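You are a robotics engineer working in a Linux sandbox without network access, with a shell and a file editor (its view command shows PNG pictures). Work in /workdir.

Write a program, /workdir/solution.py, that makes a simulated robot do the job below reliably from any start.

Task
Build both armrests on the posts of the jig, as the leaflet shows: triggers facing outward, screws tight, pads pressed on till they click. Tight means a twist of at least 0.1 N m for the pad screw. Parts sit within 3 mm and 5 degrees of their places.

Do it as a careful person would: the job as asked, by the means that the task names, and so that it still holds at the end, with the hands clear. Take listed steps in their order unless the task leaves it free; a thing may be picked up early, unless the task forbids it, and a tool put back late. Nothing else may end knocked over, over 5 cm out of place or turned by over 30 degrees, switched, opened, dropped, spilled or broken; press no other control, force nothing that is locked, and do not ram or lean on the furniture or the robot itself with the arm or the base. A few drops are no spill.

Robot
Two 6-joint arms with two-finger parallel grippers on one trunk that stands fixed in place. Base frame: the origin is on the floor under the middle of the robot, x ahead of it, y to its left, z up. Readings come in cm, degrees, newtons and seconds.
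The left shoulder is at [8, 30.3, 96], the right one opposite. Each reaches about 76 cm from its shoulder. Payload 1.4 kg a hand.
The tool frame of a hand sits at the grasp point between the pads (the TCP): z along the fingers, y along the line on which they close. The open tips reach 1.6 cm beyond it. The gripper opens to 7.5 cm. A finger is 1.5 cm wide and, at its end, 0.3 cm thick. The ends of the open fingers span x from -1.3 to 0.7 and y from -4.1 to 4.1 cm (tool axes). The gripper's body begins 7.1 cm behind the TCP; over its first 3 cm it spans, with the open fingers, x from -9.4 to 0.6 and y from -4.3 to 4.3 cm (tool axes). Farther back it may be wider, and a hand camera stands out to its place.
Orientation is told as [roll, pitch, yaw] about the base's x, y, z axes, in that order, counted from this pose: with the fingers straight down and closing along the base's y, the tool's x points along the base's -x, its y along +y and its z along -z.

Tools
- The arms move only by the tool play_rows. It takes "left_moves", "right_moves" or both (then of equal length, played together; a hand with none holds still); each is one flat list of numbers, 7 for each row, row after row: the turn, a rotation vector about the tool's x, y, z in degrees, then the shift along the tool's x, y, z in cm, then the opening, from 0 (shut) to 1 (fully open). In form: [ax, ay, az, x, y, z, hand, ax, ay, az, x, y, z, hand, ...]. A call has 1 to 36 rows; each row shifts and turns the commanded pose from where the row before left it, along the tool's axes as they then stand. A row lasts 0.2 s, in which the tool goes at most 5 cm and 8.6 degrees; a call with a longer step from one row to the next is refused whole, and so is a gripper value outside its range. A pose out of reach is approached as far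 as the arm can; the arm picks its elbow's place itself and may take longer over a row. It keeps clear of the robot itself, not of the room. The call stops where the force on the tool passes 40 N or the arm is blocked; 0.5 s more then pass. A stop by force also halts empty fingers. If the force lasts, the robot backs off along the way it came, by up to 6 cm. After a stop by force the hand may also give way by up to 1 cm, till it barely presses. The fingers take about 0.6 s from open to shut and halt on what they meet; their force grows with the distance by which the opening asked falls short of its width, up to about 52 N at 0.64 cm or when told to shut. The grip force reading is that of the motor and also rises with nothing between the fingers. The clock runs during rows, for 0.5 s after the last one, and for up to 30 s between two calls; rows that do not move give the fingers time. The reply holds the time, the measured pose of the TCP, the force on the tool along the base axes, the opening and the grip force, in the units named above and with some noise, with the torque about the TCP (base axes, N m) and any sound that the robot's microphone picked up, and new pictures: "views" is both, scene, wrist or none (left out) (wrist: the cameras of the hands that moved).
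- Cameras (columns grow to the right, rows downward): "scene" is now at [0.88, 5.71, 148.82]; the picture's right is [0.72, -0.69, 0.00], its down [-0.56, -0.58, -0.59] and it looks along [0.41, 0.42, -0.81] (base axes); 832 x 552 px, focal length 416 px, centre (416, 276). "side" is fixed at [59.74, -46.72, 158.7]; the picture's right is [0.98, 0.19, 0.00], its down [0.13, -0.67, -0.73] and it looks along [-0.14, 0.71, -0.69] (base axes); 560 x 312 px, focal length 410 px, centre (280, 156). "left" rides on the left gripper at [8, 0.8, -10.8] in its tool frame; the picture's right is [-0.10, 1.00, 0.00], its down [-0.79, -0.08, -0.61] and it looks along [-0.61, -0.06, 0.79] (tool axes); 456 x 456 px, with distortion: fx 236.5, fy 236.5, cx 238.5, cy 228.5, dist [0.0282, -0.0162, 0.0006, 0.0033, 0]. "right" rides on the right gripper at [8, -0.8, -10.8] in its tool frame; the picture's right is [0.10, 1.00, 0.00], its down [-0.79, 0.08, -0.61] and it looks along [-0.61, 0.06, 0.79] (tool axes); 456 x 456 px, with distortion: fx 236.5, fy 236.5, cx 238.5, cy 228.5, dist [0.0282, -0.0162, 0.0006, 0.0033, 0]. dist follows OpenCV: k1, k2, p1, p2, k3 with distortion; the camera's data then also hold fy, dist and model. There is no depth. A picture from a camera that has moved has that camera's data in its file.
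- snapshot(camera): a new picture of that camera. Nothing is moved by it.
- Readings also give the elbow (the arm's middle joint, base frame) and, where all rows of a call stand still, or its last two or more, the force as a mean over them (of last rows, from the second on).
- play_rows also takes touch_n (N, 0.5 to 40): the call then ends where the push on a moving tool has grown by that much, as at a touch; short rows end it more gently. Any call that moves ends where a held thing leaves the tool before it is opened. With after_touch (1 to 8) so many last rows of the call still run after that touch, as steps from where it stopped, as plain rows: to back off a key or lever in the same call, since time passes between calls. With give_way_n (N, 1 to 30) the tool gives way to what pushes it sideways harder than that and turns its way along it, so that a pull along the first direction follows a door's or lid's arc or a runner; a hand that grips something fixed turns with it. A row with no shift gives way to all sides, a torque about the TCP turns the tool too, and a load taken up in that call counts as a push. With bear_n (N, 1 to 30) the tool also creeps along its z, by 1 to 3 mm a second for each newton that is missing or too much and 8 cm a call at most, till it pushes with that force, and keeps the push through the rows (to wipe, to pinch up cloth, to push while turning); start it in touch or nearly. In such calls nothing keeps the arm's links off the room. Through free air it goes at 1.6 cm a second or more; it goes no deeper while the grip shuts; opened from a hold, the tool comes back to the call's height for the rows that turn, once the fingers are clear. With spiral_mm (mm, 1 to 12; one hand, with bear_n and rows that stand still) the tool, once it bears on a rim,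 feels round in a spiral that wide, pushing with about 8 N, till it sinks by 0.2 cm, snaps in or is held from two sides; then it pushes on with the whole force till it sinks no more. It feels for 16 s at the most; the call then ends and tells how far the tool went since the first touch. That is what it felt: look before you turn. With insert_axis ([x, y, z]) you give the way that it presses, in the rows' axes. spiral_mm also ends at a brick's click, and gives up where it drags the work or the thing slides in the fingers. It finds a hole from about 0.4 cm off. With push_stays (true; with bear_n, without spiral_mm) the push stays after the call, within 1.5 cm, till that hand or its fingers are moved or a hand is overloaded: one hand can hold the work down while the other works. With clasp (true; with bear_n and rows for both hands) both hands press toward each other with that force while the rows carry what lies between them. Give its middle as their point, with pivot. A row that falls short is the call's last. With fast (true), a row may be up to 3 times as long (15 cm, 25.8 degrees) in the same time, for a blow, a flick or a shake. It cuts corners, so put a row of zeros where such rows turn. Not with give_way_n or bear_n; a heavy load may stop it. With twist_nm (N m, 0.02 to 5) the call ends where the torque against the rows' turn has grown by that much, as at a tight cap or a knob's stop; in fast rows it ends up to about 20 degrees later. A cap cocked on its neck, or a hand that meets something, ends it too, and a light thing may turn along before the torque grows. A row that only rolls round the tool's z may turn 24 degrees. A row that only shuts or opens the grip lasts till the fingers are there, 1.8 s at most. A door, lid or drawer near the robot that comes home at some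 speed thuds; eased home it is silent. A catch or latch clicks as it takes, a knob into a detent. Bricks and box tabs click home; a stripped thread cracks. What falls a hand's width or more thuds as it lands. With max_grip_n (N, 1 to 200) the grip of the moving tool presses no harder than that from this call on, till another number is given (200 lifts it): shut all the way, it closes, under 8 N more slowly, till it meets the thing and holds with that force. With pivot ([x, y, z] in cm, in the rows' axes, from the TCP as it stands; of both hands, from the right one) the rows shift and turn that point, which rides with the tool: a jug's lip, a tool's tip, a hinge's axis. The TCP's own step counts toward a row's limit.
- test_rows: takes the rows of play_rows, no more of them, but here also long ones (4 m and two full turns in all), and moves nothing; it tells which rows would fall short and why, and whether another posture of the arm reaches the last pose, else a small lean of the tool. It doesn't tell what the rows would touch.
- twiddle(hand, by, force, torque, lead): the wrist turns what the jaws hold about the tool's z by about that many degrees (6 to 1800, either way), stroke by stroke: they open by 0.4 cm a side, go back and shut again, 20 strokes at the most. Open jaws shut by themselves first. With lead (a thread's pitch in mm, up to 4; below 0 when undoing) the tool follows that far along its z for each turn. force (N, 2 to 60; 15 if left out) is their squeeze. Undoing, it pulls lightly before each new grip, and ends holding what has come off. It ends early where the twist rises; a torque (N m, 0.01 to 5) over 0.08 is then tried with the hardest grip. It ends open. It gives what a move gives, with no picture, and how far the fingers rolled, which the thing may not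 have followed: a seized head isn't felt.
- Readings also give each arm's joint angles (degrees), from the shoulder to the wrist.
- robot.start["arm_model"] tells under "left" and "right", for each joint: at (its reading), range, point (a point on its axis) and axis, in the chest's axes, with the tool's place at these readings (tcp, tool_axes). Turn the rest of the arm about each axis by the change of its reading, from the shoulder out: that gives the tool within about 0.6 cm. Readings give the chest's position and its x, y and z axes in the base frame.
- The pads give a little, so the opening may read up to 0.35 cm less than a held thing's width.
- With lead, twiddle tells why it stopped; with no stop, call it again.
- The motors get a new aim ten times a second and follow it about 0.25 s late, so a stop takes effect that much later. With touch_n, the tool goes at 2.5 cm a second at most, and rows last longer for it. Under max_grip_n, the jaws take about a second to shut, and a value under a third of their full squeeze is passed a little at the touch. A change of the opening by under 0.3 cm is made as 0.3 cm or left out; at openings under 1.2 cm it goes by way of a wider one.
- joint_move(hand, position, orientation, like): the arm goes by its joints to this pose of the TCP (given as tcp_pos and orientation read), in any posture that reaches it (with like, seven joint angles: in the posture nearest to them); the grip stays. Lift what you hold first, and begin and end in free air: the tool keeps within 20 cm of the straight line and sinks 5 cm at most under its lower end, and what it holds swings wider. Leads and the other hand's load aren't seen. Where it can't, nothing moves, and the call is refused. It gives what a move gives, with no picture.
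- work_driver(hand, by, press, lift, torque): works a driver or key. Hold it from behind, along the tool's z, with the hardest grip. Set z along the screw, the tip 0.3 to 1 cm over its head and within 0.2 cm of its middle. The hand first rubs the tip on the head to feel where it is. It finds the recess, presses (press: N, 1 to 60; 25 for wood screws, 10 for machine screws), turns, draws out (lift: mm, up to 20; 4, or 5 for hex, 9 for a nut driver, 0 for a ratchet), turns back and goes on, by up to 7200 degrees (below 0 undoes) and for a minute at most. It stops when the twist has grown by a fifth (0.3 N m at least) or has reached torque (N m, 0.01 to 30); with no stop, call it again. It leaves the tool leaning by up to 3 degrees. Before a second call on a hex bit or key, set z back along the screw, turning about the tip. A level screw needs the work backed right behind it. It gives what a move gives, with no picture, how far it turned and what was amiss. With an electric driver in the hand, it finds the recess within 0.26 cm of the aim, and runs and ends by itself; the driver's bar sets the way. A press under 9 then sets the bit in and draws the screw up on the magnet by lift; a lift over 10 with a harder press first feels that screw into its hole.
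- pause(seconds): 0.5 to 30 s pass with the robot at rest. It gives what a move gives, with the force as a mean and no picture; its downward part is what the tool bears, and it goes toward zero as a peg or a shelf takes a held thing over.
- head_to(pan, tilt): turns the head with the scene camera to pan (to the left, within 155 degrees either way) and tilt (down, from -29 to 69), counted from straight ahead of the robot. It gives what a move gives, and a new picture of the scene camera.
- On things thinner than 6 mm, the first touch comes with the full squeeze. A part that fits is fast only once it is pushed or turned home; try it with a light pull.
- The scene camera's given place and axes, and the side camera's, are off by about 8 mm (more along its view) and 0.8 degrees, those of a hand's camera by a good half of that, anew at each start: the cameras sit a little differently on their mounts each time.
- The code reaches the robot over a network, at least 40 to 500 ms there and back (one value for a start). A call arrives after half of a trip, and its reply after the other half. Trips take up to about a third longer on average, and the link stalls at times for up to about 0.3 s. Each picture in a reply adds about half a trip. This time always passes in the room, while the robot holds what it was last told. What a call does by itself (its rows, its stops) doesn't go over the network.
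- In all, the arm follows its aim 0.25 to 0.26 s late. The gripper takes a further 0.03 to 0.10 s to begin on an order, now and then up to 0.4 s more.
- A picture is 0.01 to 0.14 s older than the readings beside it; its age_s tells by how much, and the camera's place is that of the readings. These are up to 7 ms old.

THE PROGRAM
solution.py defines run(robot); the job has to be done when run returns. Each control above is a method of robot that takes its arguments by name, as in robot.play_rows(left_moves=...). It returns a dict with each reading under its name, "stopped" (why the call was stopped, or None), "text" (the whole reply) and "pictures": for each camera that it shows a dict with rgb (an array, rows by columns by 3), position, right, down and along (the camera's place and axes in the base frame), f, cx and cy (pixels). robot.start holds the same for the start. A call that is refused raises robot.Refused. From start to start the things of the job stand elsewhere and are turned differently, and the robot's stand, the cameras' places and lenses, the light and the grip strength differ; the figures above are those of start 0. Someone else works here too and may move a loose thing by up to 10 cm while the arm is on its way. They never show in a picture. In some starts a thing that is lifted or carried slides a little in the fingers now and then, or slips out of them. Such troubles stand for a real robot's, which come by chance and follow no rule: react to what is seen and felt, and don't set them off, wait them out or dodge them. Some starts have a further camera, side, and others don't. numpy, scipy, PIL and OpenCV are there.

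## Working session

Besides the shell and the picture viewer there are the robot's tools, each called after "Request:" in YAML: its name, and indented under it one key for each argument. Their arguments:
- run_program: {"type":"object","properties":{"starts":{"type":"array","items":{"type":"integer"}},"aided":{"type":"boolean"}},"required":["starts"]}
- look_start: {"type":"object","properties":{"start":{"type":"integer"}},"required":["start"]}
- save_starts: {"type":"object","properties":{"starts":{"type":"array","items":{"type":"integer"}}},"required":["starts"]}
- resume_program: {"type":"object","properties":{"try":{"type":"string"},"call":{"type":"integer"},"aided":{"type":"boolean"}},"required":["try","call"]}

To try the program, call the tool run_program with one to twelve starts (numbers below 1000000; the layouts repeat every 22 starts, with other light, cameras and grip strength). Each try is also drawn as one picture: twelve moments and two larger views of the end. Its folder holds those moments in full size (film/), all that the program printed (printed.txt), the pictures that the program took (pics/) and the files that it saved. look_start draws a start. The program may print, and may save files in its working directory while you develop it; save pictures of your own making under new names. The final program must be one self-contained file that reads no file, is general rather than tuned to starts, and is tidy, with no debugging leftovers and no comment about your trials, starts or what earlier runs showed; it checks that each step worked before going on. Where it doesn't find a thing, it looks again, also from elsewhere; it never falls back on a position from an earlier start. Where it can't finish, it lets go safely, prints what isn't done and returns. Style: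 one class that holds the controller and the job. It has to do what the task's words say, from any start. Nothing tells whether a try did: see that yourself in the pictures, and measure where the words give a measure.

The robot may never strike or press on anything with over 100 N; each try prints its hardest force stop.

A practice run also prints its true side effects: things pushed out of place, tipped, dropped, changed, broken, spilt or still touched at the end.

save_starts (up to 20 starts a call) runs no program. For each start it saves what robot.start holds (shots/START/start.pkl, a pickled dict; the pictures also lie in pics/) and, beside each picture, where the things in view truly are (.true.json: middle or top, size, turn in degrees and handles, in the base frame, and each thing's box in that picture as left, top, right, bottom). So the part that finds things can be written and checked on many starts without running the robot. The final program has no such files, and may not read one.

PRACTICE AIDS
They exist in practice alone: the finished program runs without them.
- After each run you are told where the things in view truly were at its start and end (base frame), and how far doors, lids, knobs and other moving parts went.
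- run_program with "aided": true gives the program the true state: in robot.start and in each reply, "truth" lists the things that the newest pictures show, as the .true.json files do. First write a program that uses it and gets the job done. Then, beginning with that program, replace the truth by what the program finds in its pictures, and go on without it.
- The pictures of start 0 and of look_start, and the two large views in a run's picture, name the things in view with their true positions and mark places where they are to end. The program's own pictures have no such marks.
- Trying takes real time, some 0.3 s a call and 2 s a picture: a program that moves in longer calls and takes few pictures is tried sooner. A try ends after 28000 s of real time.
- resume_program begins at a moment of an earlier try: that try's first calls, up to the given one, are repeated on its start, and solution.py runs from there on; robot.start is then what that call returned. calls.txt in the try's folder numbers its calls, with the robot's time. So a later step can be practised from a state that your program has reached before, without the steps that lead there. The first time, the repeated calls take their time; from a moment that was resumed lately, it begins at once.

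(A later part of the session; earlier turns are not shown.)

View /workdir/v/a.png

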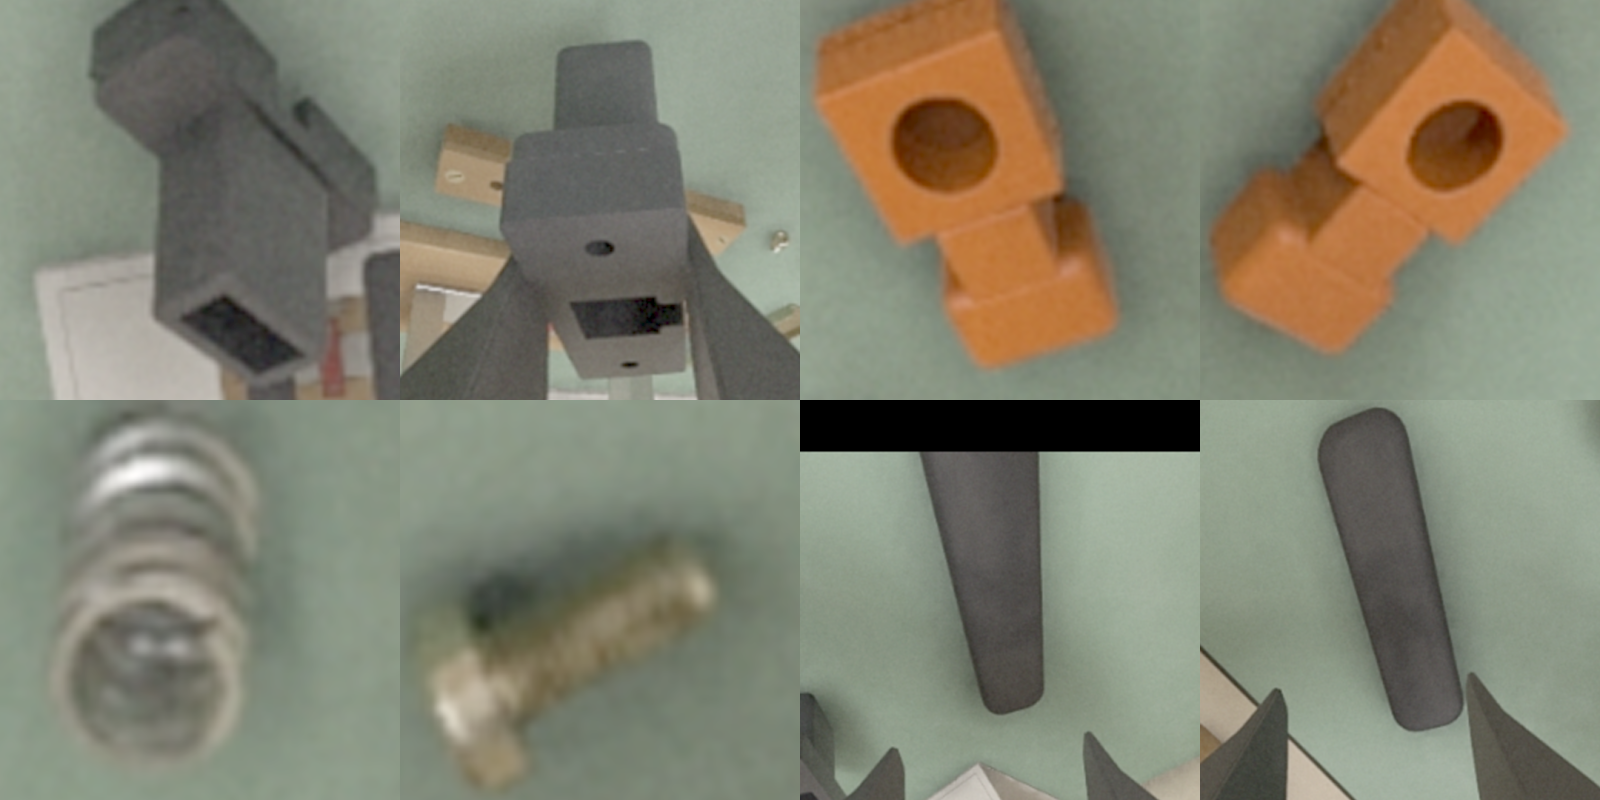

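```bash
cd /workdir/src && sed -i 's/^from scipy.spatial.transform import Rotation/from scipy.spatial import ConvexHull\nfrom scipy.spatial.transform import Rotation/' a_geo.py && cat > b2_models.py <<'E'

# ---------------------------------------------------------------- how things look: lists of convex pieces

def prism(x0, x1, y0, y1, z0, z1, corner=0.0, bevel=0.0):
    """Corners of a box with rounded upright edges and rounded rims."""
    arc = np.radians(np.linspace(0, 90, 6 if corner > 0.5 else 4 if corner else 1))
    rims = [(bevel * (1 - np.sin(a)), bevel * (1 - np.cos(a))) for a in np.radians([0, 30, 60, 90] if bevel else [0])]
    return np.array([[(x1 if sx > 0 else x0) - sx * (corner - (corner - inset) * np.cos(a)),
                      (y1 if sy > 0 else y0) - sy * (corner - (corner - inset) * np.sin(a)), z]
                     for rise, inset in rims for z in (z0 + rise, z1 - rise)
                     for sx in (1, -1) for sy in (1, -1) for a in arc])


def disc(x, y, z, radius):
    a = np.linspace(0, 2 * np.pi, 24, endpoint=False)
    return np.c_[x + radius * np.cos(a), y + radius * np.sin(a), np.full(24, z)]


def rod(x, y, z0, z1, radius, top_radius=None):
    return np.vstack([disc(x, y, z0, radius), disc(x, y, z1, top_radius or radius)])


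def piece(*corners, outline=True):
    """A convex solid, or a flat mark on one. Solids hide what lies behind them."""
    points = np.vstack(corners)
    solid = np.linalg.svd(points - points.mean(0), compute_uv=False)[2] > 1e-6
    planes = np.unique(ConvexHull(points).equations.round(4), axis=0) if solid else None
    centre = (points.min(0) + points.max(0)) / 2
    return Record(points=points, planes=planes, outline=outline, centre=centre, radius=norm(points - centre).max())


def slab(x0, x1, y0, y1, z0, z1, corner=0.0):
    """A box whose top face shows against its sides."""
    return [piece(prism(x0, x1, y0, y1, z0, z1, corner)), piece(prism(x0, x1, y0, y1, z1, z1, corner))]


def post_pieces(side):
    pieces = [piece(prism(-1.8, 1.8, 6.1, 7.9, 1.7, 8.8) * [1, side, 1], prism(-1.62, 1.62, 6.28, 7.72, 9.25, 9.25) * [1, side, 1]),
              piece(prism(-1.62, 1.62, 6.28, 7.72, 9.25, 9.25) * [1, side, 1])]
    return pieces + [piece(disc(0, z, 7.91 * side, 0.22)[:, [0, 2, 1]]) for z in np.linspace(3.72, 8.14, 5)]


MODELS = {
    'jig': (slab(-6, 6, -12.5, 12.5, 0, 1.2) + slab(-4, 4, -1.2, 1.2, 1.7, 2.42) + slab(-14, -11, -8, 8, 0, 1.3)
            + [piece(prism(-2.22, 2.22, -7.9, 7.9, 1.2, 1.67)), piece(prism(-5.7, -4.4, -2.3, 2.3, 1.2, 1.2))]
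            + [piece(disc(x, y, 1.2, 0.39)) for x in (-4.8, 4.8) for y in (-11.3, 11.3)]
            + [piece(disc(x, 0, 2.42, 0.39)) for x in (-3.1, 3.1)]
            + [piece(disc(-12.5, y, 1.3, 0.28)) for y in (-5.4, -1.8, 1.8, 5.4)] + post_pieces(1) + post_pieces(-1)),
    'column': [piece(prism(-1.55, 1.55, -2.45, 2.45, 0, 6, 0.2)), piece(prism(-1.9, 1.9, -4.8, 4.8, 6, 8.4, 0.2)),
               piece(prism(-1.15, 1.15, -1.25, 1.25, 8.4, 8.4)), piece(disc(0, 3.6, 8.4, 0.28)), piece(disc(0, -3.6, 8.4, 0.28))],
    'trigger': [piece(prism(-2.45, -0.23, -1.2, 1.2, 0, 1.55)), piece(prism(-0.23, 1, -0.7, 0.7, 0, 1.5)),
                piece(prism(1, 2.45, -1.1, 1.1, 0, 1.5, 0.2, 0.2)), piece(disc(-1.33, 0, 1.55, 0.67))],
    'spring': [piece(rod(0, 0, 0, 1.9, 0.6))],
    'plate': [piece(prism(-2, 2, -7, 7, 0, 0.15)), piece(prism(-2, -1.85, -7, 7, 0, 1.1)), piece(prism(1.85, 2, -7, 7, 0, 1.1)),
              piece(disc(0, 0, 0.15, 0.6)), piece(disc(0, 3.6, 0.15, 0.35)), piece(disc(0, -3.6, 0.15, 0.35))],
    'screw': [piece(rod(0, 0, 0, 0.38, 0.55)), piece(rod(0, 0, -1.42, 0, 0.28))],
    'pad': [piece(prism(-2.8, 2.8, -10, 10, 0, 2.8, 1.5, 0.8))],
    'driver': [piece(prism(-2.1, 2.1, -2.1, 2.1, 9.7, 20.8, 0.4, 0.4)), piece(rod(0, 0, 7.4, 9.7, 1.3)), piece(rod(0, 0, 0, 7.4, 0.3))],
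    'holder': slab(-3, 3, -13.5, 5, 0, 7.5) + [piece(rod(0, -8.5, 7.5, 19.6, 1.5), outline=False)],
    'block': [],
    'finger': [piece(prism(-0.45, 0.62, 0, 0.3, 1.55, 1.55), prism(-2.05, 0.62, 0, 0.6, -0.35, -0.35)),
               piece(prism(-2.05, 0.62, 0, 0.6, -0.35, -0.35), prism(-4.4, 0.62, 0, 1.45, -2.9, -2.9))],
    'finger base': [piece(prism(-4.4, 0.7, 0, 1.5, -2.9, -2.9), prism(-7.4, 0.7, 0, 2.3, -4.6, -4.6), outline=False),
                    piece(prism(-9.6, 0.8, 0, 2.5, -6.4, -4.6), outline=False)],
    'palm': [piece(prism(-9.7, 0.9, -4.6, 4.6, -8.8, -5.2), outline=False), piece(rod(-4.4, 0, -20, -8.8, 3.2), outline=False)],
    'camera': [piece(prism(7, 10.4, -2.2, 2.2, -13.7, -10.3), outline=False), piece(prism(-2, 8, -1, 1, -12.7, -11.5), outline=False)],
    'upper arm': [piece(prism(-4.5, 4.5, -5.5, 5.5, -4, 31), outline=False)],
    'forearm': [piece(prism(-10, 0, -5, 5, -3, 8), prism(-9.5, -2.5, -4.5, 4.5, 8, 28), outline=False)],
    'wrist': [piece(prism(-4, 7, -4.5, 4.5, -3, 11), outline=False)],
}

E
cat > b3_vision.py <<'E'

# ---------------------------------------------------------------- fitting models to pictures

def body(kind, pose, parent=None, sigma=None):
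    """Something with a pose, given in its parent's frame; sigma says how far a fit may shift and turn it."""
    return Record(kind=kind, pose=pose, parent=parent, sigma=sigma, step=np.zeros(6))


def world(item):
    pose = item.pose @ from_step(item.step) if item.step.any() else item.pose
    return pose if item.parent is None else world(item.parent) @ pose


def lineage(item):
    return [] if item is None else [item] + lineage(item.parent)


def picture_pose(picture):
    u, _, vt = np.linalg.svd(np.array([picture['right'], picture['down'], picture['along']], float).T)
    pose = shift(*picture['position'])
    pose[:3, :3] = u @ vt
    return pose


def make_view(picture, camera, robot_parts):
    rgb = cv2.GaussianBlur(picture['rgb'].astype(np.float32), (0, 0), 0.6)
    grey = rgb.mean(2, keepdims=True)
    return Record(rgb=rgb, image=2.5 * (rgb - grey) + 0.58 * grey, camera=camera, robot_parts=robot_parts,
                  focal=np.array([picture['f'], picture.get('fy', picture['f'])]),
                  centre=np.array([picture['cx'], picture['cy']]), dist=np.array(picture.get('dist', np.zeros(5))))


def distort(view, xy):
    k, x, y = view.dist, xy[..., 0], xy[..., 1]
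    r = np.minimum(x * x + y * y, 2.5)
    gain = 1 + r * (k[0] + r * (k[1] + r * k[4]))
    return np.stack([x * gain + 2 * k[2] * x * y + k[3] * (r + 2 * x * x), y * gain + k[2] * (r + 2 * y * y) + 2 * k[3] * x * y], -1)


def pixels(view, points):
    """Pixels of points that are given in the camera's frame."""
    return distort(view, points[..., :2] / np.maximum(points[..., 2:], 1e-3)) * view.focal + view.centre


def project(view, points):
    return pixels(view, apply(inv(world(view.camera)), points))


def on_plane(view, uv, height):
    """Where the rays through pixels meet a level plane."""
    xy = seen = (np.asarray(uv, float) - view.centre) / view.focal
    for _ in range(4):
        xy = xy + seen - distort(view, xy)
    eye = world(view.camera)
    rays = xy @ eye[:3, :2].T + eye[:3, 2]
    return eye[:3, 3] + rays * (height - eye[2, 3]) / np.minimum(rays[..., 2:], -1e-3)


def hidden(points, eye, blockers):
    """Which points a solid piece hides from the eye; blockers are pairs of a body and a margin."""
    blocked = np.zeros(len(points), bool)
    for item, margin in blockers:
        frame = inv(world(item))
        start = apply(frame, points)
        ray = apply(frame, eye) - start
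        length = norm(ray)
        ray /= length[:, None]
        for part in MODELS[item.kind]:
            if part.planes is not None:
                along = np.clip(((part.centre - start) * ray).sum(1), 0, length)
                near = np.nonzero(~blocked & (norm(start + ray * along[:, None] - part.centre) < part.radius + 0.3))[0]
                if len(near):
                    rate = ray[near] @ part.planes[:, :3].T + 1e-9
                    meet = (margin - part.planes[:, 3] - start[near] @ part.planes[:, :3].T) / rate
                    enter = np.where(rate < 0, meet, 0).max(1)
                    leave = np.where(rate > 0, meet, np.inf).min(1)
                    blocked[near] = (leave > np.maximum(enter, 0.1)) & (enter < length[near])
    return blocked


def outline_points(view, item, others):
    """Points along the visible outlines of a body's pieces, with the outward normals in the picture."""
    eye, pose = world(view.camera), world(item)
    local = inv(eye) @ pose
    points, normals, sources = [np.zeros((0, 3))], [np.zeros((0, 2))], [np.zeros((0, 4))]
    for index, part in enumerate(MODELS[item.kind]):
        corners = apply(local, part.points)
        if not part.outline or corners[:, 2].min() < 1.5:
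            continue
        flat_corners = corners[:, :2] / corners[:, 2:] * view.focal
        ring = cv2.convexHull(flat_corners.astype(np.float32), returnPoints=False)[:, 0]
        ring = np.r_[ring, ring[0]]
        sides = np.diff(flat_corners[ring], axis=0)
        ends = np.r_[0, np.cumsum(norm(sides))]
        if ends[-1] < 12:
            continue
        count = int(np.clip(ends[-1] / 3, 8, 6 * np.sqrt(ends[-1])))
        at = (np.arange(count) + 0.5) * ends[-1] / count
        before, k, after = (np.searchsorted(ends, (at + d) % ends[-1], 'right') - 1 for d in (-1.2, 0, 1.2))
        smooth = (unit(sides[before]) * unit(sides[after])).sum(1) > 0.55
        share = ((at - ends[k]) / (ends[k + 1] - ends[k]))[:, None]
        points.append((part.points[ring[k]] * (1 - share) + part.points[ring[k + 1]] * share)[smooth])
        normals.append((unit(sides[k])[:, ::-1] * [1, -1])[smooth])
        sources.append(np.c_[np.full(count, index), ring[k], ring[k + 1], share][smooth])
    points, normals, sources = map(np.vstack, (points, normals, sources))
    uv = pixels(view, apply(local, points))
    keep = (uv > 2).all(1) & (uv < np.array(view.rgb.shape[1::-1]) - 3).all(1)
    blockers = [(other, -0.04) for other in others] + [(part, -0.04 if part is item else 0.1) for part in view.robot_parts]
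    keep[keep] = ~hidden(apply(pose, points[keep]), eye[:3, 3], blockers)
    return points[keep], normals[keep], uv[keep], sources[keep]


def edge_profiles(view, uv, normals, reach):
    """Edge strength along each normal, in steps of half a pixel from -reach to reach."""
    offsets = np.arange(-2 * reach - 1, 2 * reach + 2) / 2
    lines = uv[:, None] + normals[:, None] * offsets[:, None]
    across = normals[:, None, ::-1] * [1, -1]
    colours = sum(cv2.remap(view.image, (lines + side * across).astype(np.float32), None, cv2.INTER_LINEAR,
                            borderMode=cv2.BORDER_REPLICATE) for side in (-0.8, 0, 0.8)) / 3
    return norm(colours[:, 2:] - colours[:, :-2]) / (colours.mean((1, 2))[:, None] + 30)


def find_edges(view, uv, normals, reach, slide):
    """Offsets along the normals to the nearest clear edges, and their weights. Slide lets the outline move as a whole first."""
    strength = edge_profiles(view, uv, normals, reach + slide)
    offsets = np.arange(strength.shape[1]) / 2 - reach - slide
    clear = np.minimum(strength, 0.08 + 0.15 * strength)
    rows, expected = np.arange(len(uv)), np.zeros(len(uv))
    if slide:
        moves = np.array([m for m in itertools.product(np.arange(-slide, slide + 0.5), repeat=2) if np.hypot(*m) <= slide])
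        scores = clear[rows, np.rint(2 * (moves @ normals.T + reach + slide)).astype(int)].mean(1)
        expected = normals @ moves[(scores * (1 - 0.1 * norm(moves) / slide)).argmax()]
    peak = (strength[:, 1:-1] >= strength[:, :-2]) & (strength[:, 1:-1] >= strength[:, 2:])
    distance = (offsets[1:-1] - expected[:, None]) / reach
    score = peak * clear[:, 1:-1] * np.exp(-1.4 * distance ** 2) * (abs(distance) <= 1)
    k = score.argmax(1) + 1
    a, b, c = strength[rows, k - 1], strength[rows, k], strength[rows, k + 1]
    found = offsets[k] + 0.5 * np.clip((a - c) / (2 * (a - 2 * b + c) - 1e-9), -0.5, 0.5)
    return found, np.where(score.max(1) > 0, np.clip((b - 0.02) / 0.08, 0, 1), 0)


def fit(sightings, others, reaches=(4, 3, 2, 2), slide=0):
    """Move the free bodies till the outlines of each (view, body) pair lie on edges. Leaves each one's covariance.

    Returns for each pair how many outline points are in view and the share of them that lies on an edge."""
    free = []
    for view, item in sightings:
        free += [b for b in lineage(view.camera) + lineage(item) if b.sigma is not None and not any(b is f for f in free)]
    prior = np.concatenate([np.broadcast_to(b.sigma, 6) for b in free] + [np.zeros(0)]) ** -2.0
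    for stage, reach in enumerate(reaches):
        measured = []
        for view, item in sightings:
            points, normals, uv, _ = outline_points(view, item, others)
            found, weights = find_edges(view, uv, normals, reach, slide * (stage == 0)) if len(uv) else (np.zeros(0),) * 2
            measured.append((points, normals, (uv * normals).sum(1) + found, weights))
        for repeat in range(3):
            normal_matrix = np.diag(prior)
            pull = prior * np.concatenate([b.step for b in free] + [np.zeros(0)])
            results = []
            for (view, item), (points, normals, targets, weights) in zip(sightings, measured):
                eye, spots = world(view.camera), apply(world(item), points)
                seen = apply(inv(eye), spots)
                miss = (pixels(view, seen) * normals).sum(1) - targets
                slope = np.c_[normals, -(normals * seen[:, :2]).sum(1) / seen[:, 2]] * view.focal[0] / seen[:, 2:] @ eye[:3, :3].T
                jacobian = np.zeros((len(miss), len(prior)))
                for k, b in enumerate(free):
                    sign = any(b is p for p in lineage(item)) - any(b is p for p in lineage(view.camera))
                    if sign:
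                        frame = world(b)
                        jacobian[:, 6 * k:6 * k + 3] = sign * slope @ frame[:3, :3]
                        jacobian[:, 6 * k + 3:6 * k + 6] = sign * np.radians(np.cross(spots - frame[:3, 3], slope)) @ frame[:3, :3]
                scale = 0.25 * reach + (slide if stage == repeat == 0 else 0)
                w = weights / (1 + (miss / scale) ** 2) / 0.6 ** 2
                # Blur and glare widen or narrow a whole outline a little; that says nothing of its distance.
                swell = w @ jacobian / (w.sum() + 0.25 ** -2)
                normal_matrix += jacobian.T @ (jacobian * w[:, None]) - np.outer(w @ jacobian, swell)
                pull += jacobian.T @ (w * miss) - swell * (w @ miss)
                results.append((len(miss), ((abs(miss) < 1) * (weights > 0.15)).sum() / max(len(miss), 1)))
            covariance = np.linalg.inv(normal_matrix)
            for k, (b, change) in enumerate(zip(free, (covariance @ pull).reshape(-1, 6))):
                b.step = b.step - change
                b.covariance = covariance[6 * k:6 * k + 6, 6 * k:6 * k + 6]
    return np.array(results)


def accept(item):
    """Take a fitted step over into a body's pose."""
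    item.pose, item.step = item.pose @ from_step(item.step), np.zeros(6)

E
mv b_shapes.py b1_shapes.py; cd /workdir; cat > dv.py <<'E'
from devb import *
from vis0 import tile
def overlay(view,items,others=None,box=None,sc=2,gam=.75):
    rgb=np.clip(view.rgb,0,255)
    if box is None: box=(0,0,rgb.shape[1],rgb.shape[0])
    x0,y0,x1,y1=box
    im=cv2.warpAffine(rgb,np.array([[sc,0,-x0*sc],[0,sc,-y0*sc]],float),(int((x1-x0)*sc),int((y1-y0)*sc)),flags=cv2.INTER_CUBIC)
    im=(255*(np.clip(im[...,::-1],0,255)/255.)**gam).astype(np.uint8).copy()
    for it in items:
        p,n,uv,_=outline_points(view,it,items if others is None else others)
        for u,nn in zip((uv-[x0,y0])*sc,n): cv2.circle(im,tuple(int(x) for x in np.round(u*16)),10,(255,255,0),-1,cv2.LINE_AA,4)
    return im
def around(view,p,half): 
    u=project(view,np.array(p,float));return (u[0]-half,u[1]-half,u[0]+half,u[1]+half)
E
cat > t5.py <<'E'
from dv import *
import time
def red_blobs(view):
    r,g,b=np.moveaxis(view.rgb,2,0)
    m=((r>1.7*g)&(r>60)&(g<1.35*b+5)).astype(np.uint8)
    n,l,st,ce=cv2.connectedComponentsWithStats(m)
    for k in range(1,n):
        if st[k,4]>40:
            P=on_plane(view,np.argwhere(l==k)[:,::-1],TABLE+2.3)[:,:2];c=P.mean(0);u,s,vt=np.linalg.svd(P-c,full_matrices=False);s=s/np.sqrt(len(P))*12**.5
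            if 5<s[0]<11 and 1.5<s[1]<4.5 and norm(c)<90:
                d=vt[0]*np.sign(vt[0]@c);yield flat(*c,np.degrees(np.arctan2(d[1],d[0])))
ims=[]
for s in range(22):
    d=pickle.load(open(f'shots/{s}/start.pkl','rb'));p=d['pictures']['scene']
    v=make_view(p,body('block',picture_pose(p)),[]);out=[]
    for T in red_blobs(v):
        t=time.time();j=body('jig',T,sigma=[2,2,1,1,1,6]);r=fit([(v,j)],[j],(6,4,3,2,2),4);T=world(j);out.append(f'{T[:3,3]} {yaw_of(T):.1f} {r[0]} {time.time()-t:.2f}')
        if s in(1,5,9,13):ims.append(overlay(v,[j],box=around(v,T[:3,3],80),sc=2.5))
    print(s,out)
tile(ims,4)
E
python t5.py
```

```text
0 ['[47.18 37.26 72.45] 45.3 [474.     0.91] 0.02']
1 ['[54.09 -3.09 73.71] -0.2 [473.     0.89] 0.02']
2 ['[55.38 -3.07 74.93] 0.0 [428.     0.98] 0.02']
3 ['[55.94 28.14 74.28] 0.4 [344.     0.97] 0.02']
4 ['[60.57  2.23 76.04] 0.4 [487.     0.94] 0.02']
5 ['[55.84 -2.72 74.83] 0.2 [379.     0.98] 0.02']
6 ['[56.05  7.01 74.73] 0.2 [481.     0.96] 0.02']
7 ['[56.49 -7.55 74.31] 0.2 [409.     0.97] 0.02']
8 []
9 ['[61.31 -7.83 75.46] 0.1 [410.     0.88] 0.02']
10 ['[55.56 -3.72 74.68] 0.1 [516.     0.93] 0.02']
11 ['[56.2  -1.71 73.24] 0.0 [474.     0.92] 0.02']
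12 ['[ 59.52 -12.94  74.13] 0.2 [440.     0.96] 0.02']
13 ['[56.13  6.83 72.7 ] 0.1 [408.     0.96] 0.02']
14 ['[54.3   1.25 74.28] 0.1 [398.     0.96] 0.02']
15 ['[55.46 -2.1  73.06] -0.0 [457.     0.87] 0.02']
16 ['[56.54  6.47 73.16] -0.7 [478.     0.97] 0.02']
17 ['[54.62 -3.06 74.43] 0.2 [461.     0.96] 0.02']
18 ['[47.79 37.63 74.5 ] 45.3 [365.     0.92] 0.02']
19 ['[54.81 -3.13 74.86] -0.2 [448.     0.91] 0.02']
20 ['[55.57 -7.66 75.15] -0.6 [376.     0.94] 0.02']
21 ['[56.78 17.85 72.99] -0.1 [479.     0.89] 0.02']
```

View /workdir/v/a.png

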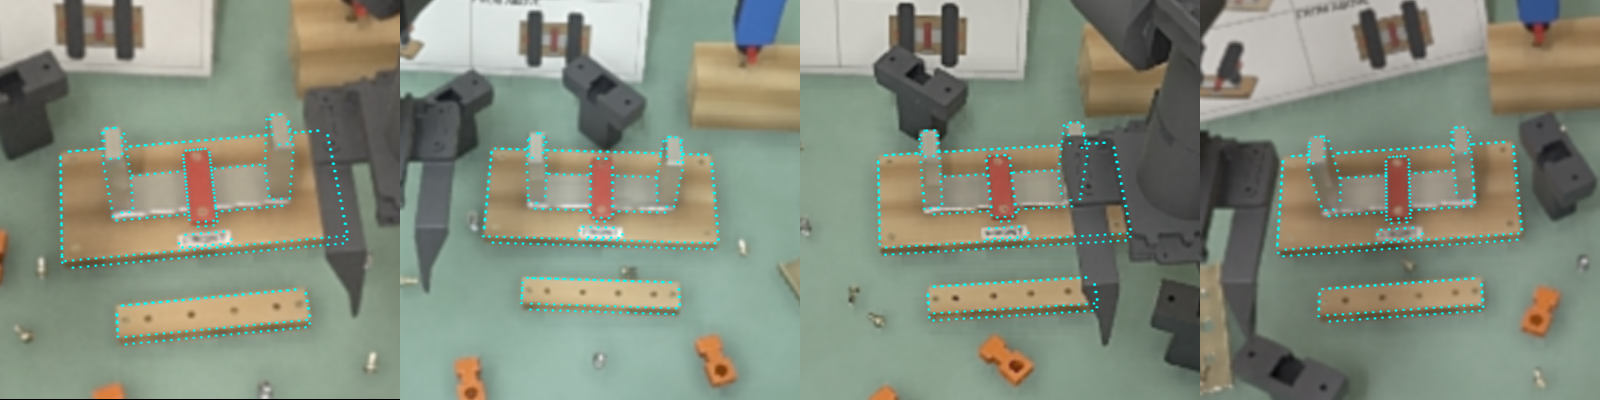

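```bash
cd /workdir/src && df -h /workdir | tail -1; cat > d_look.py <<'E'
    # ------------------------------------------------------------ looking

    def robot_bodies(self):
        """Both arms as they stand now; returns the hands by name, and all parts that can hide something."""
        hands, parts = {}, []
        for arm in self.arms.values():
            poses = link_poses(arm.side, self.joints(arm))
            hand = hands[arm.name] = body('palm', poses[3], sigma=arm.doubt)
            parts += [hand] + [body(kind, pose) for kind, pose in zip(('upper arm', 'forearm', 'wrist'), poses)]
            parts += [body(kind, np.diag([1, side, 1, 1]) @ shift(y=arm.width / 2), hand)
                      for kind in ('finger', 'finger base') for side in (1, -1)]
            parts += [body('camera', np.eye(4), hand)]
        return hands, parts

    def views(self, *arms):
        """What the cameras of these hands see now."""
        hands, parts = self.robot_bodies()
        found = []
        for arm in arms:
            picture = self.reply['pictures'].get(arm.name) or self.call('snapshot', camera=arm.name)['pictures'][arm.name]
            hand = hands[arm.name]
            view = make_view(picture, body('block', arm.mount, hand), [p for p in parts if p.kind != 'camera' or p.parent is not hand])
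            view.hand, view.hands, view.arm, view.read, view.slack = hand, hands, arm, arm.read, arm.slack
            found.append(view)
        return found

    def head_view(self, pan, tilt):
        picture = self.call('head_to', pan=float(pan), tilt=float(tilt))['pictures']['scene']
        return make_view(picture, body('block', picture_pose(picture)), self.robot_bodies()[1])

    def viewpoints(self, arm, target, near, far, gap=2.0, count=2500):
        """Joint angles from which the hand's camera has the target in free view, and where the camera then is."""
        random = self.random.uniform
        outward = np.degrees(np.arctan2(target[1] - 30 * arm.side, target[0] - 6))
        tools = (rot(Z, outward + random(-50, 50, count)) @ rot(Y, random(-85, 30, count)) @ rot(X, random(-45, 45, count))
                 @ FINGERS_DOWN @ rot(Z, random(-110, 110, count)))
        rays = unit(np.c_[random(-0.2, 0.2, count), random(-0.5, -0.32, count), np.ones(count)]) * random(near, far, (count, 1))
        cameras = tools @ arm.mount
        tools[:, :3, 3] = target - cameras[:, :3, 3] - (cameras[:, :3, :3] @ rays[..., None])[..., 0]
        q = inverse(arm.side, tools)
        q = q[joint_room(q) > 2][:450]
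        q = q[np.concatenate([self.clearance(arm, part, max(arm.width, arm.opening)) > gap for part in np.array_split(q, 3)])] if len(q) > 2 else q[:0]
        eyes = (forward(arm.side, q) @ arm.mount)[:, :3, 3]
        return q, eyes

    def park(self, arm):
        self.travel(arm, np.array([-115, 12, 72, 62, 90, 0.0]))

    # ------------------------------------------------------------ calibration

    def find_jig(self, view):
        """The jig in a picture, starting from its red clamp; None if it isn't there."""
        r, g, b = np.moveaxis(view.rgb, 2, 0)
        count, labels, stats, _ = cv2.connectedComponentsWithStats(((r > 1.7 * g) & (r > 60) & (g < 1.35 * b + 5)).astype(np.uint8))
        best, least = None, 0.6
        for k in np.nonzero(stats[:, 4] > 40)[0][1:]:
            points = on_plane(view, np.argwhere(labels == k)[:, ::-1], TABLE + 2.3)[:, :2]
            centre = points.mean(0)
            _, spread, axes = np.linalg.svd(points - centre, full_matrices=False)
            length, width = spread * np.sqrt(12 / len(points))
            if 5 < length < 12 and 1.5 < width < 4.5 and norm(centre) < 95:
                ahead = axes[0] * np.sign(axes[0] @ centre)
                jig = body('jig', flat(*centre, np.degrees(np.arctan2(ahead[1], ahead[0]))), sigma=[2, 2, 2, 3, 3, 6])
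                seen, share = fit([(view, jig)], [jig], (10, 8, 6, 4, 3, 2, 2), 6)[0]
                if seen > 150 and share > least:
                    best, least = jig, share
        return best

E
cd /workdir; python - <<'E'
s=open('src/c_motion.py').read()
s=s.replace("""                                  opening=robot.start[name + '_opening'])""","""                                  opening=robot.start[name + '_opening'], doubt=None)""")
s=s.replace("""            arm.aim = arm.read.copy()

    # ------------------------------------------------------------ readings""","""            arm.aim = arm.read.copy()
            arm.mount = inv(arm.read_pose) @ picture_pose(robot.start['pictures'][arm.name])

    # ------------------------------------------------------------ readings""")
open('src/c_motion.py','w').write(s)
s=open('devb.py').read()
s=s.replace("""q=s.joints(a),aim=a.aim.copy(),read=a.read.copy())""","""q=s.joints(a),aim=a.aim.copy(),read=a.read.copy(),slack=a.slack.copy(),width=a.width,mount=a.mount,held=a.held and a.held.kind,grip=a.grip)""")
s=s.replace("""    def save(s):""","""    def play(s,arm,aims,**k):
        d=super().play(arm,aims,**k);s.log[-1][3][arm.name]['aim']=arm.aim.copy();return d
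    def mark(s,*tag): s.marks.append((len(s.log)-1,*tag))
    def save(s): pickle.dump(s.log,open('log.pkl','wb'));pickle.dump(s.marks,open('marks.pkl','wb'))
    def save0(s):""").replace("s.n=0","s.n=0;s.marks=[]")
open('devb.py','w').write(s)
E
cat > x2.py <<'E'
from devb import *
def spread(D,eyes,q,arm,target,taken):
    d=unit(eyes-target);sc=-0.0015*norm(q-D.joints(arm))
    if taken: sc=sc+np.min([np.minimum(norm(d-t),.6)+.003*np.minimum(norm(q-qq),100) for t,qq in taken],0)
    else: sc=sc+d[:,2]
    k=sc.argmax();taken.append((d[k],q[k]));return q[k]
def run(robot):
    D=Dev(robot)
    try:
        low=body('block',np.eye(4));low.boxes=[(10,100,-100,100,0,TABLE+10)];D.things=[low]
        for a in D.arms.values(): D.park(a)
        pan,tilt=robot.start['head pan, tilt'];TR={}
        for p,t in((pan-30,tilt),(pan+30,tilt),(pan,tilt)):
            v=D.head_view(p,t);D.mark('head')
            for t in D.reply['truth']:TR[t['name'],tuple(t['centre'])]=t
        j=D.find_jig(v);T=world(j);e=world(v.camera)[:3,3];p=e+(T[:3,3]-e)*(TABLE-e[2])/(T[2,3]-e[2])
        D.jig=body('jig',flat(*p[:2],yaw_of(T)));J=D.jig.pose
        back=body('block',J);back.boxes=[(16,40,-8,45,0,28),(9,19,-32,-9,0,24),(-60,40,58,100,0,24),(25,40,-100,100,0,60)];D.things+=[D.jig,back]
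        for a in D.arms.values():
            c=apply(J,[-3,0,2]);q,eyes=D.viewpoints(a,c,22,40,3);taken=[];print(a.name,len(q),end='; ')
            for k in range(10 if len(q) else 0):
                a.opening=[7.5,4.5,2,.5][k%4];D.travel(a,spread(D,eyes,q,a,c,taken),hold=4,views='wrist');D.mark('jig',a.name)
            a.opening=7.5;D.park(a)
        D.things=[D.jig,back];parts=[]
        for t in TR.values():
            k=KIND.get(t['name'])
            if k and k!='driver': parts.append((t,body(k,flat(*t['centre'][:2],t['yaw']))));D.things.append(parts[-1][1])
        print(sorted(b.kind[:2] for t,b in parts).__len__(),end=' parts; ')
        dr=apply(J,[14,-16,12])
        for a in D.arms.values():
            for t,b in sorted(parts,key=lambda x:x[0]['centre'][1])+[(dict(centre=dr),Record(kind='driver'))]:
                c=np.array(t['centre'])
                if (c[1]>0)!=(a.side>0): continue
                near,far=dict(pad=(24,32),plate=(20,26),column=(20,26),driver=(24,32)).get(b.kind,(17,23))
                q,eyes=D.viewpoints(a,c,near,far,3)
                if len(q)<3: q,eyes=D.viewpoints(a,c,near,far+12,3);print('far',b.kind,c,len(q),end='; ')
                taken=[]
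                for k in range(2 if len(q) else 0):
                    D.travel(a,spread(D,eyes,q,a,c,taken),hold=2,views='wrist');D.mark('part',a.name,b.kind,t)
            D.park(a)
    finally: D.save()
E
sed -i 's/x1/x2/' solution.py
```

```text
/dev/vda        252G  1.8G   80G   3% /
```

Request:
run_program:
  starts: [0]
  aided: true

```text
start 0: the program ran to its end; ended at 237 s after 61 calls; force stops 0; side effects: none; picture: runs/014_start0/film.png
truly, at the start (base frame, cm): arm column middle [53.2, 47.9, 78.2], turned 48.0 degrees; height trigger middle [26.8, 25.3, 74.8], turned 42.0 degrees; trigger spring middle [38.7, 48.8, 74.9], turned 171.0 degrees; pad plate middle [36.1, 60.2, 74.5], turned -79.0 degrees; arm column middle [47.5, 9.8, 78.2], turned -137.0 degrees; height trigger middle [32.9, 18.8, 74.8], turned -41.0 degrees; trigger spring middle [41.4, 15.6, 74.9], turned 41.0 degrees; pad plate middle [64.1, 21.6, 74.5], turned 52.0 degrees; pad screw middle [26.5, 30.7, 74.4], turned -60.0 degrees; pad screw middle [55.6, 20.0, 74.4], turned -3.0 degrees; arm pad middle [14.4, 65.3, 75.4], turned 147.0 degrees; pad screw middle [47.1, 15.9, 74.4], turned -155.0 degrees; pad screw middle [60.9, 37.3, 74.4], turned -163.0 degrees; arm pad middle [79.4, 14.6, 75.4], turned 148.0 degrees; electric cross screwdriver middle [69.8, 36.2, 89.9], turned -45.0 degrees
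truly, at the end (base frame, cm): arm column middle [53.2, 47.9, 78.2], turned 48.0 degrees; height trigger middle [26.8, 25.3, 74.8], turned 42.0 degrees; trigger spring middle [38.7, 48.8, 74.9], turned 171.0 degrees; pad plate middle [36.1, 60.2, 74.5], turned -79.0 degrees; arm column middle [47.5, 9.8, 78.2], turned -137.0 degrees; height trigger middle [32.9, 18.8, 74.8], turned -41.0 degrees; trigger spring middle [41.4, 15.6, 74.9], turned 41.0 degrees; pad plate middle [64.1, 21.6, 74.5], turned 52.0 degrees; pad screw middle [26.5, 30.7, 74.4], turned -60.0 degrees; pad screw middle [55.6, 20.0, 74.4], turned -3.0 degrees; arm pad middle [14.4, 65.3, 75.4], turned 147.0 degrees; pad screw middle [47.1, 15.9, 74.4], turned -155.0 degrees; pad screw middle [60.9, 37.3, 74.4], turned -163.0 degrees; arm pad middle [79.4, 14.6, 75.4], turned 148.0 degrees; short gas lift middle [-17.6, 76.4, 84.1], turned -45.0 degrees; cross screwdriver middle [-3.4, 88.9, 84.1], turned -45.0 degrees
truly, parts that move: way bar (green end pushed in: it drives in; red: o slides from -5 (shut) to 5 (open) mm: 5 at the start, 5 to 5 on the way, 5 at the end; electric cross screwdriver shaft turns from 0 (shut) to 360 (open) degrees: 0 at the start, 0 to 0 on the way, 0 at the end
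left 176; right 53; 14 parts; far screw [60.9 37.3 74.4] 51;
```

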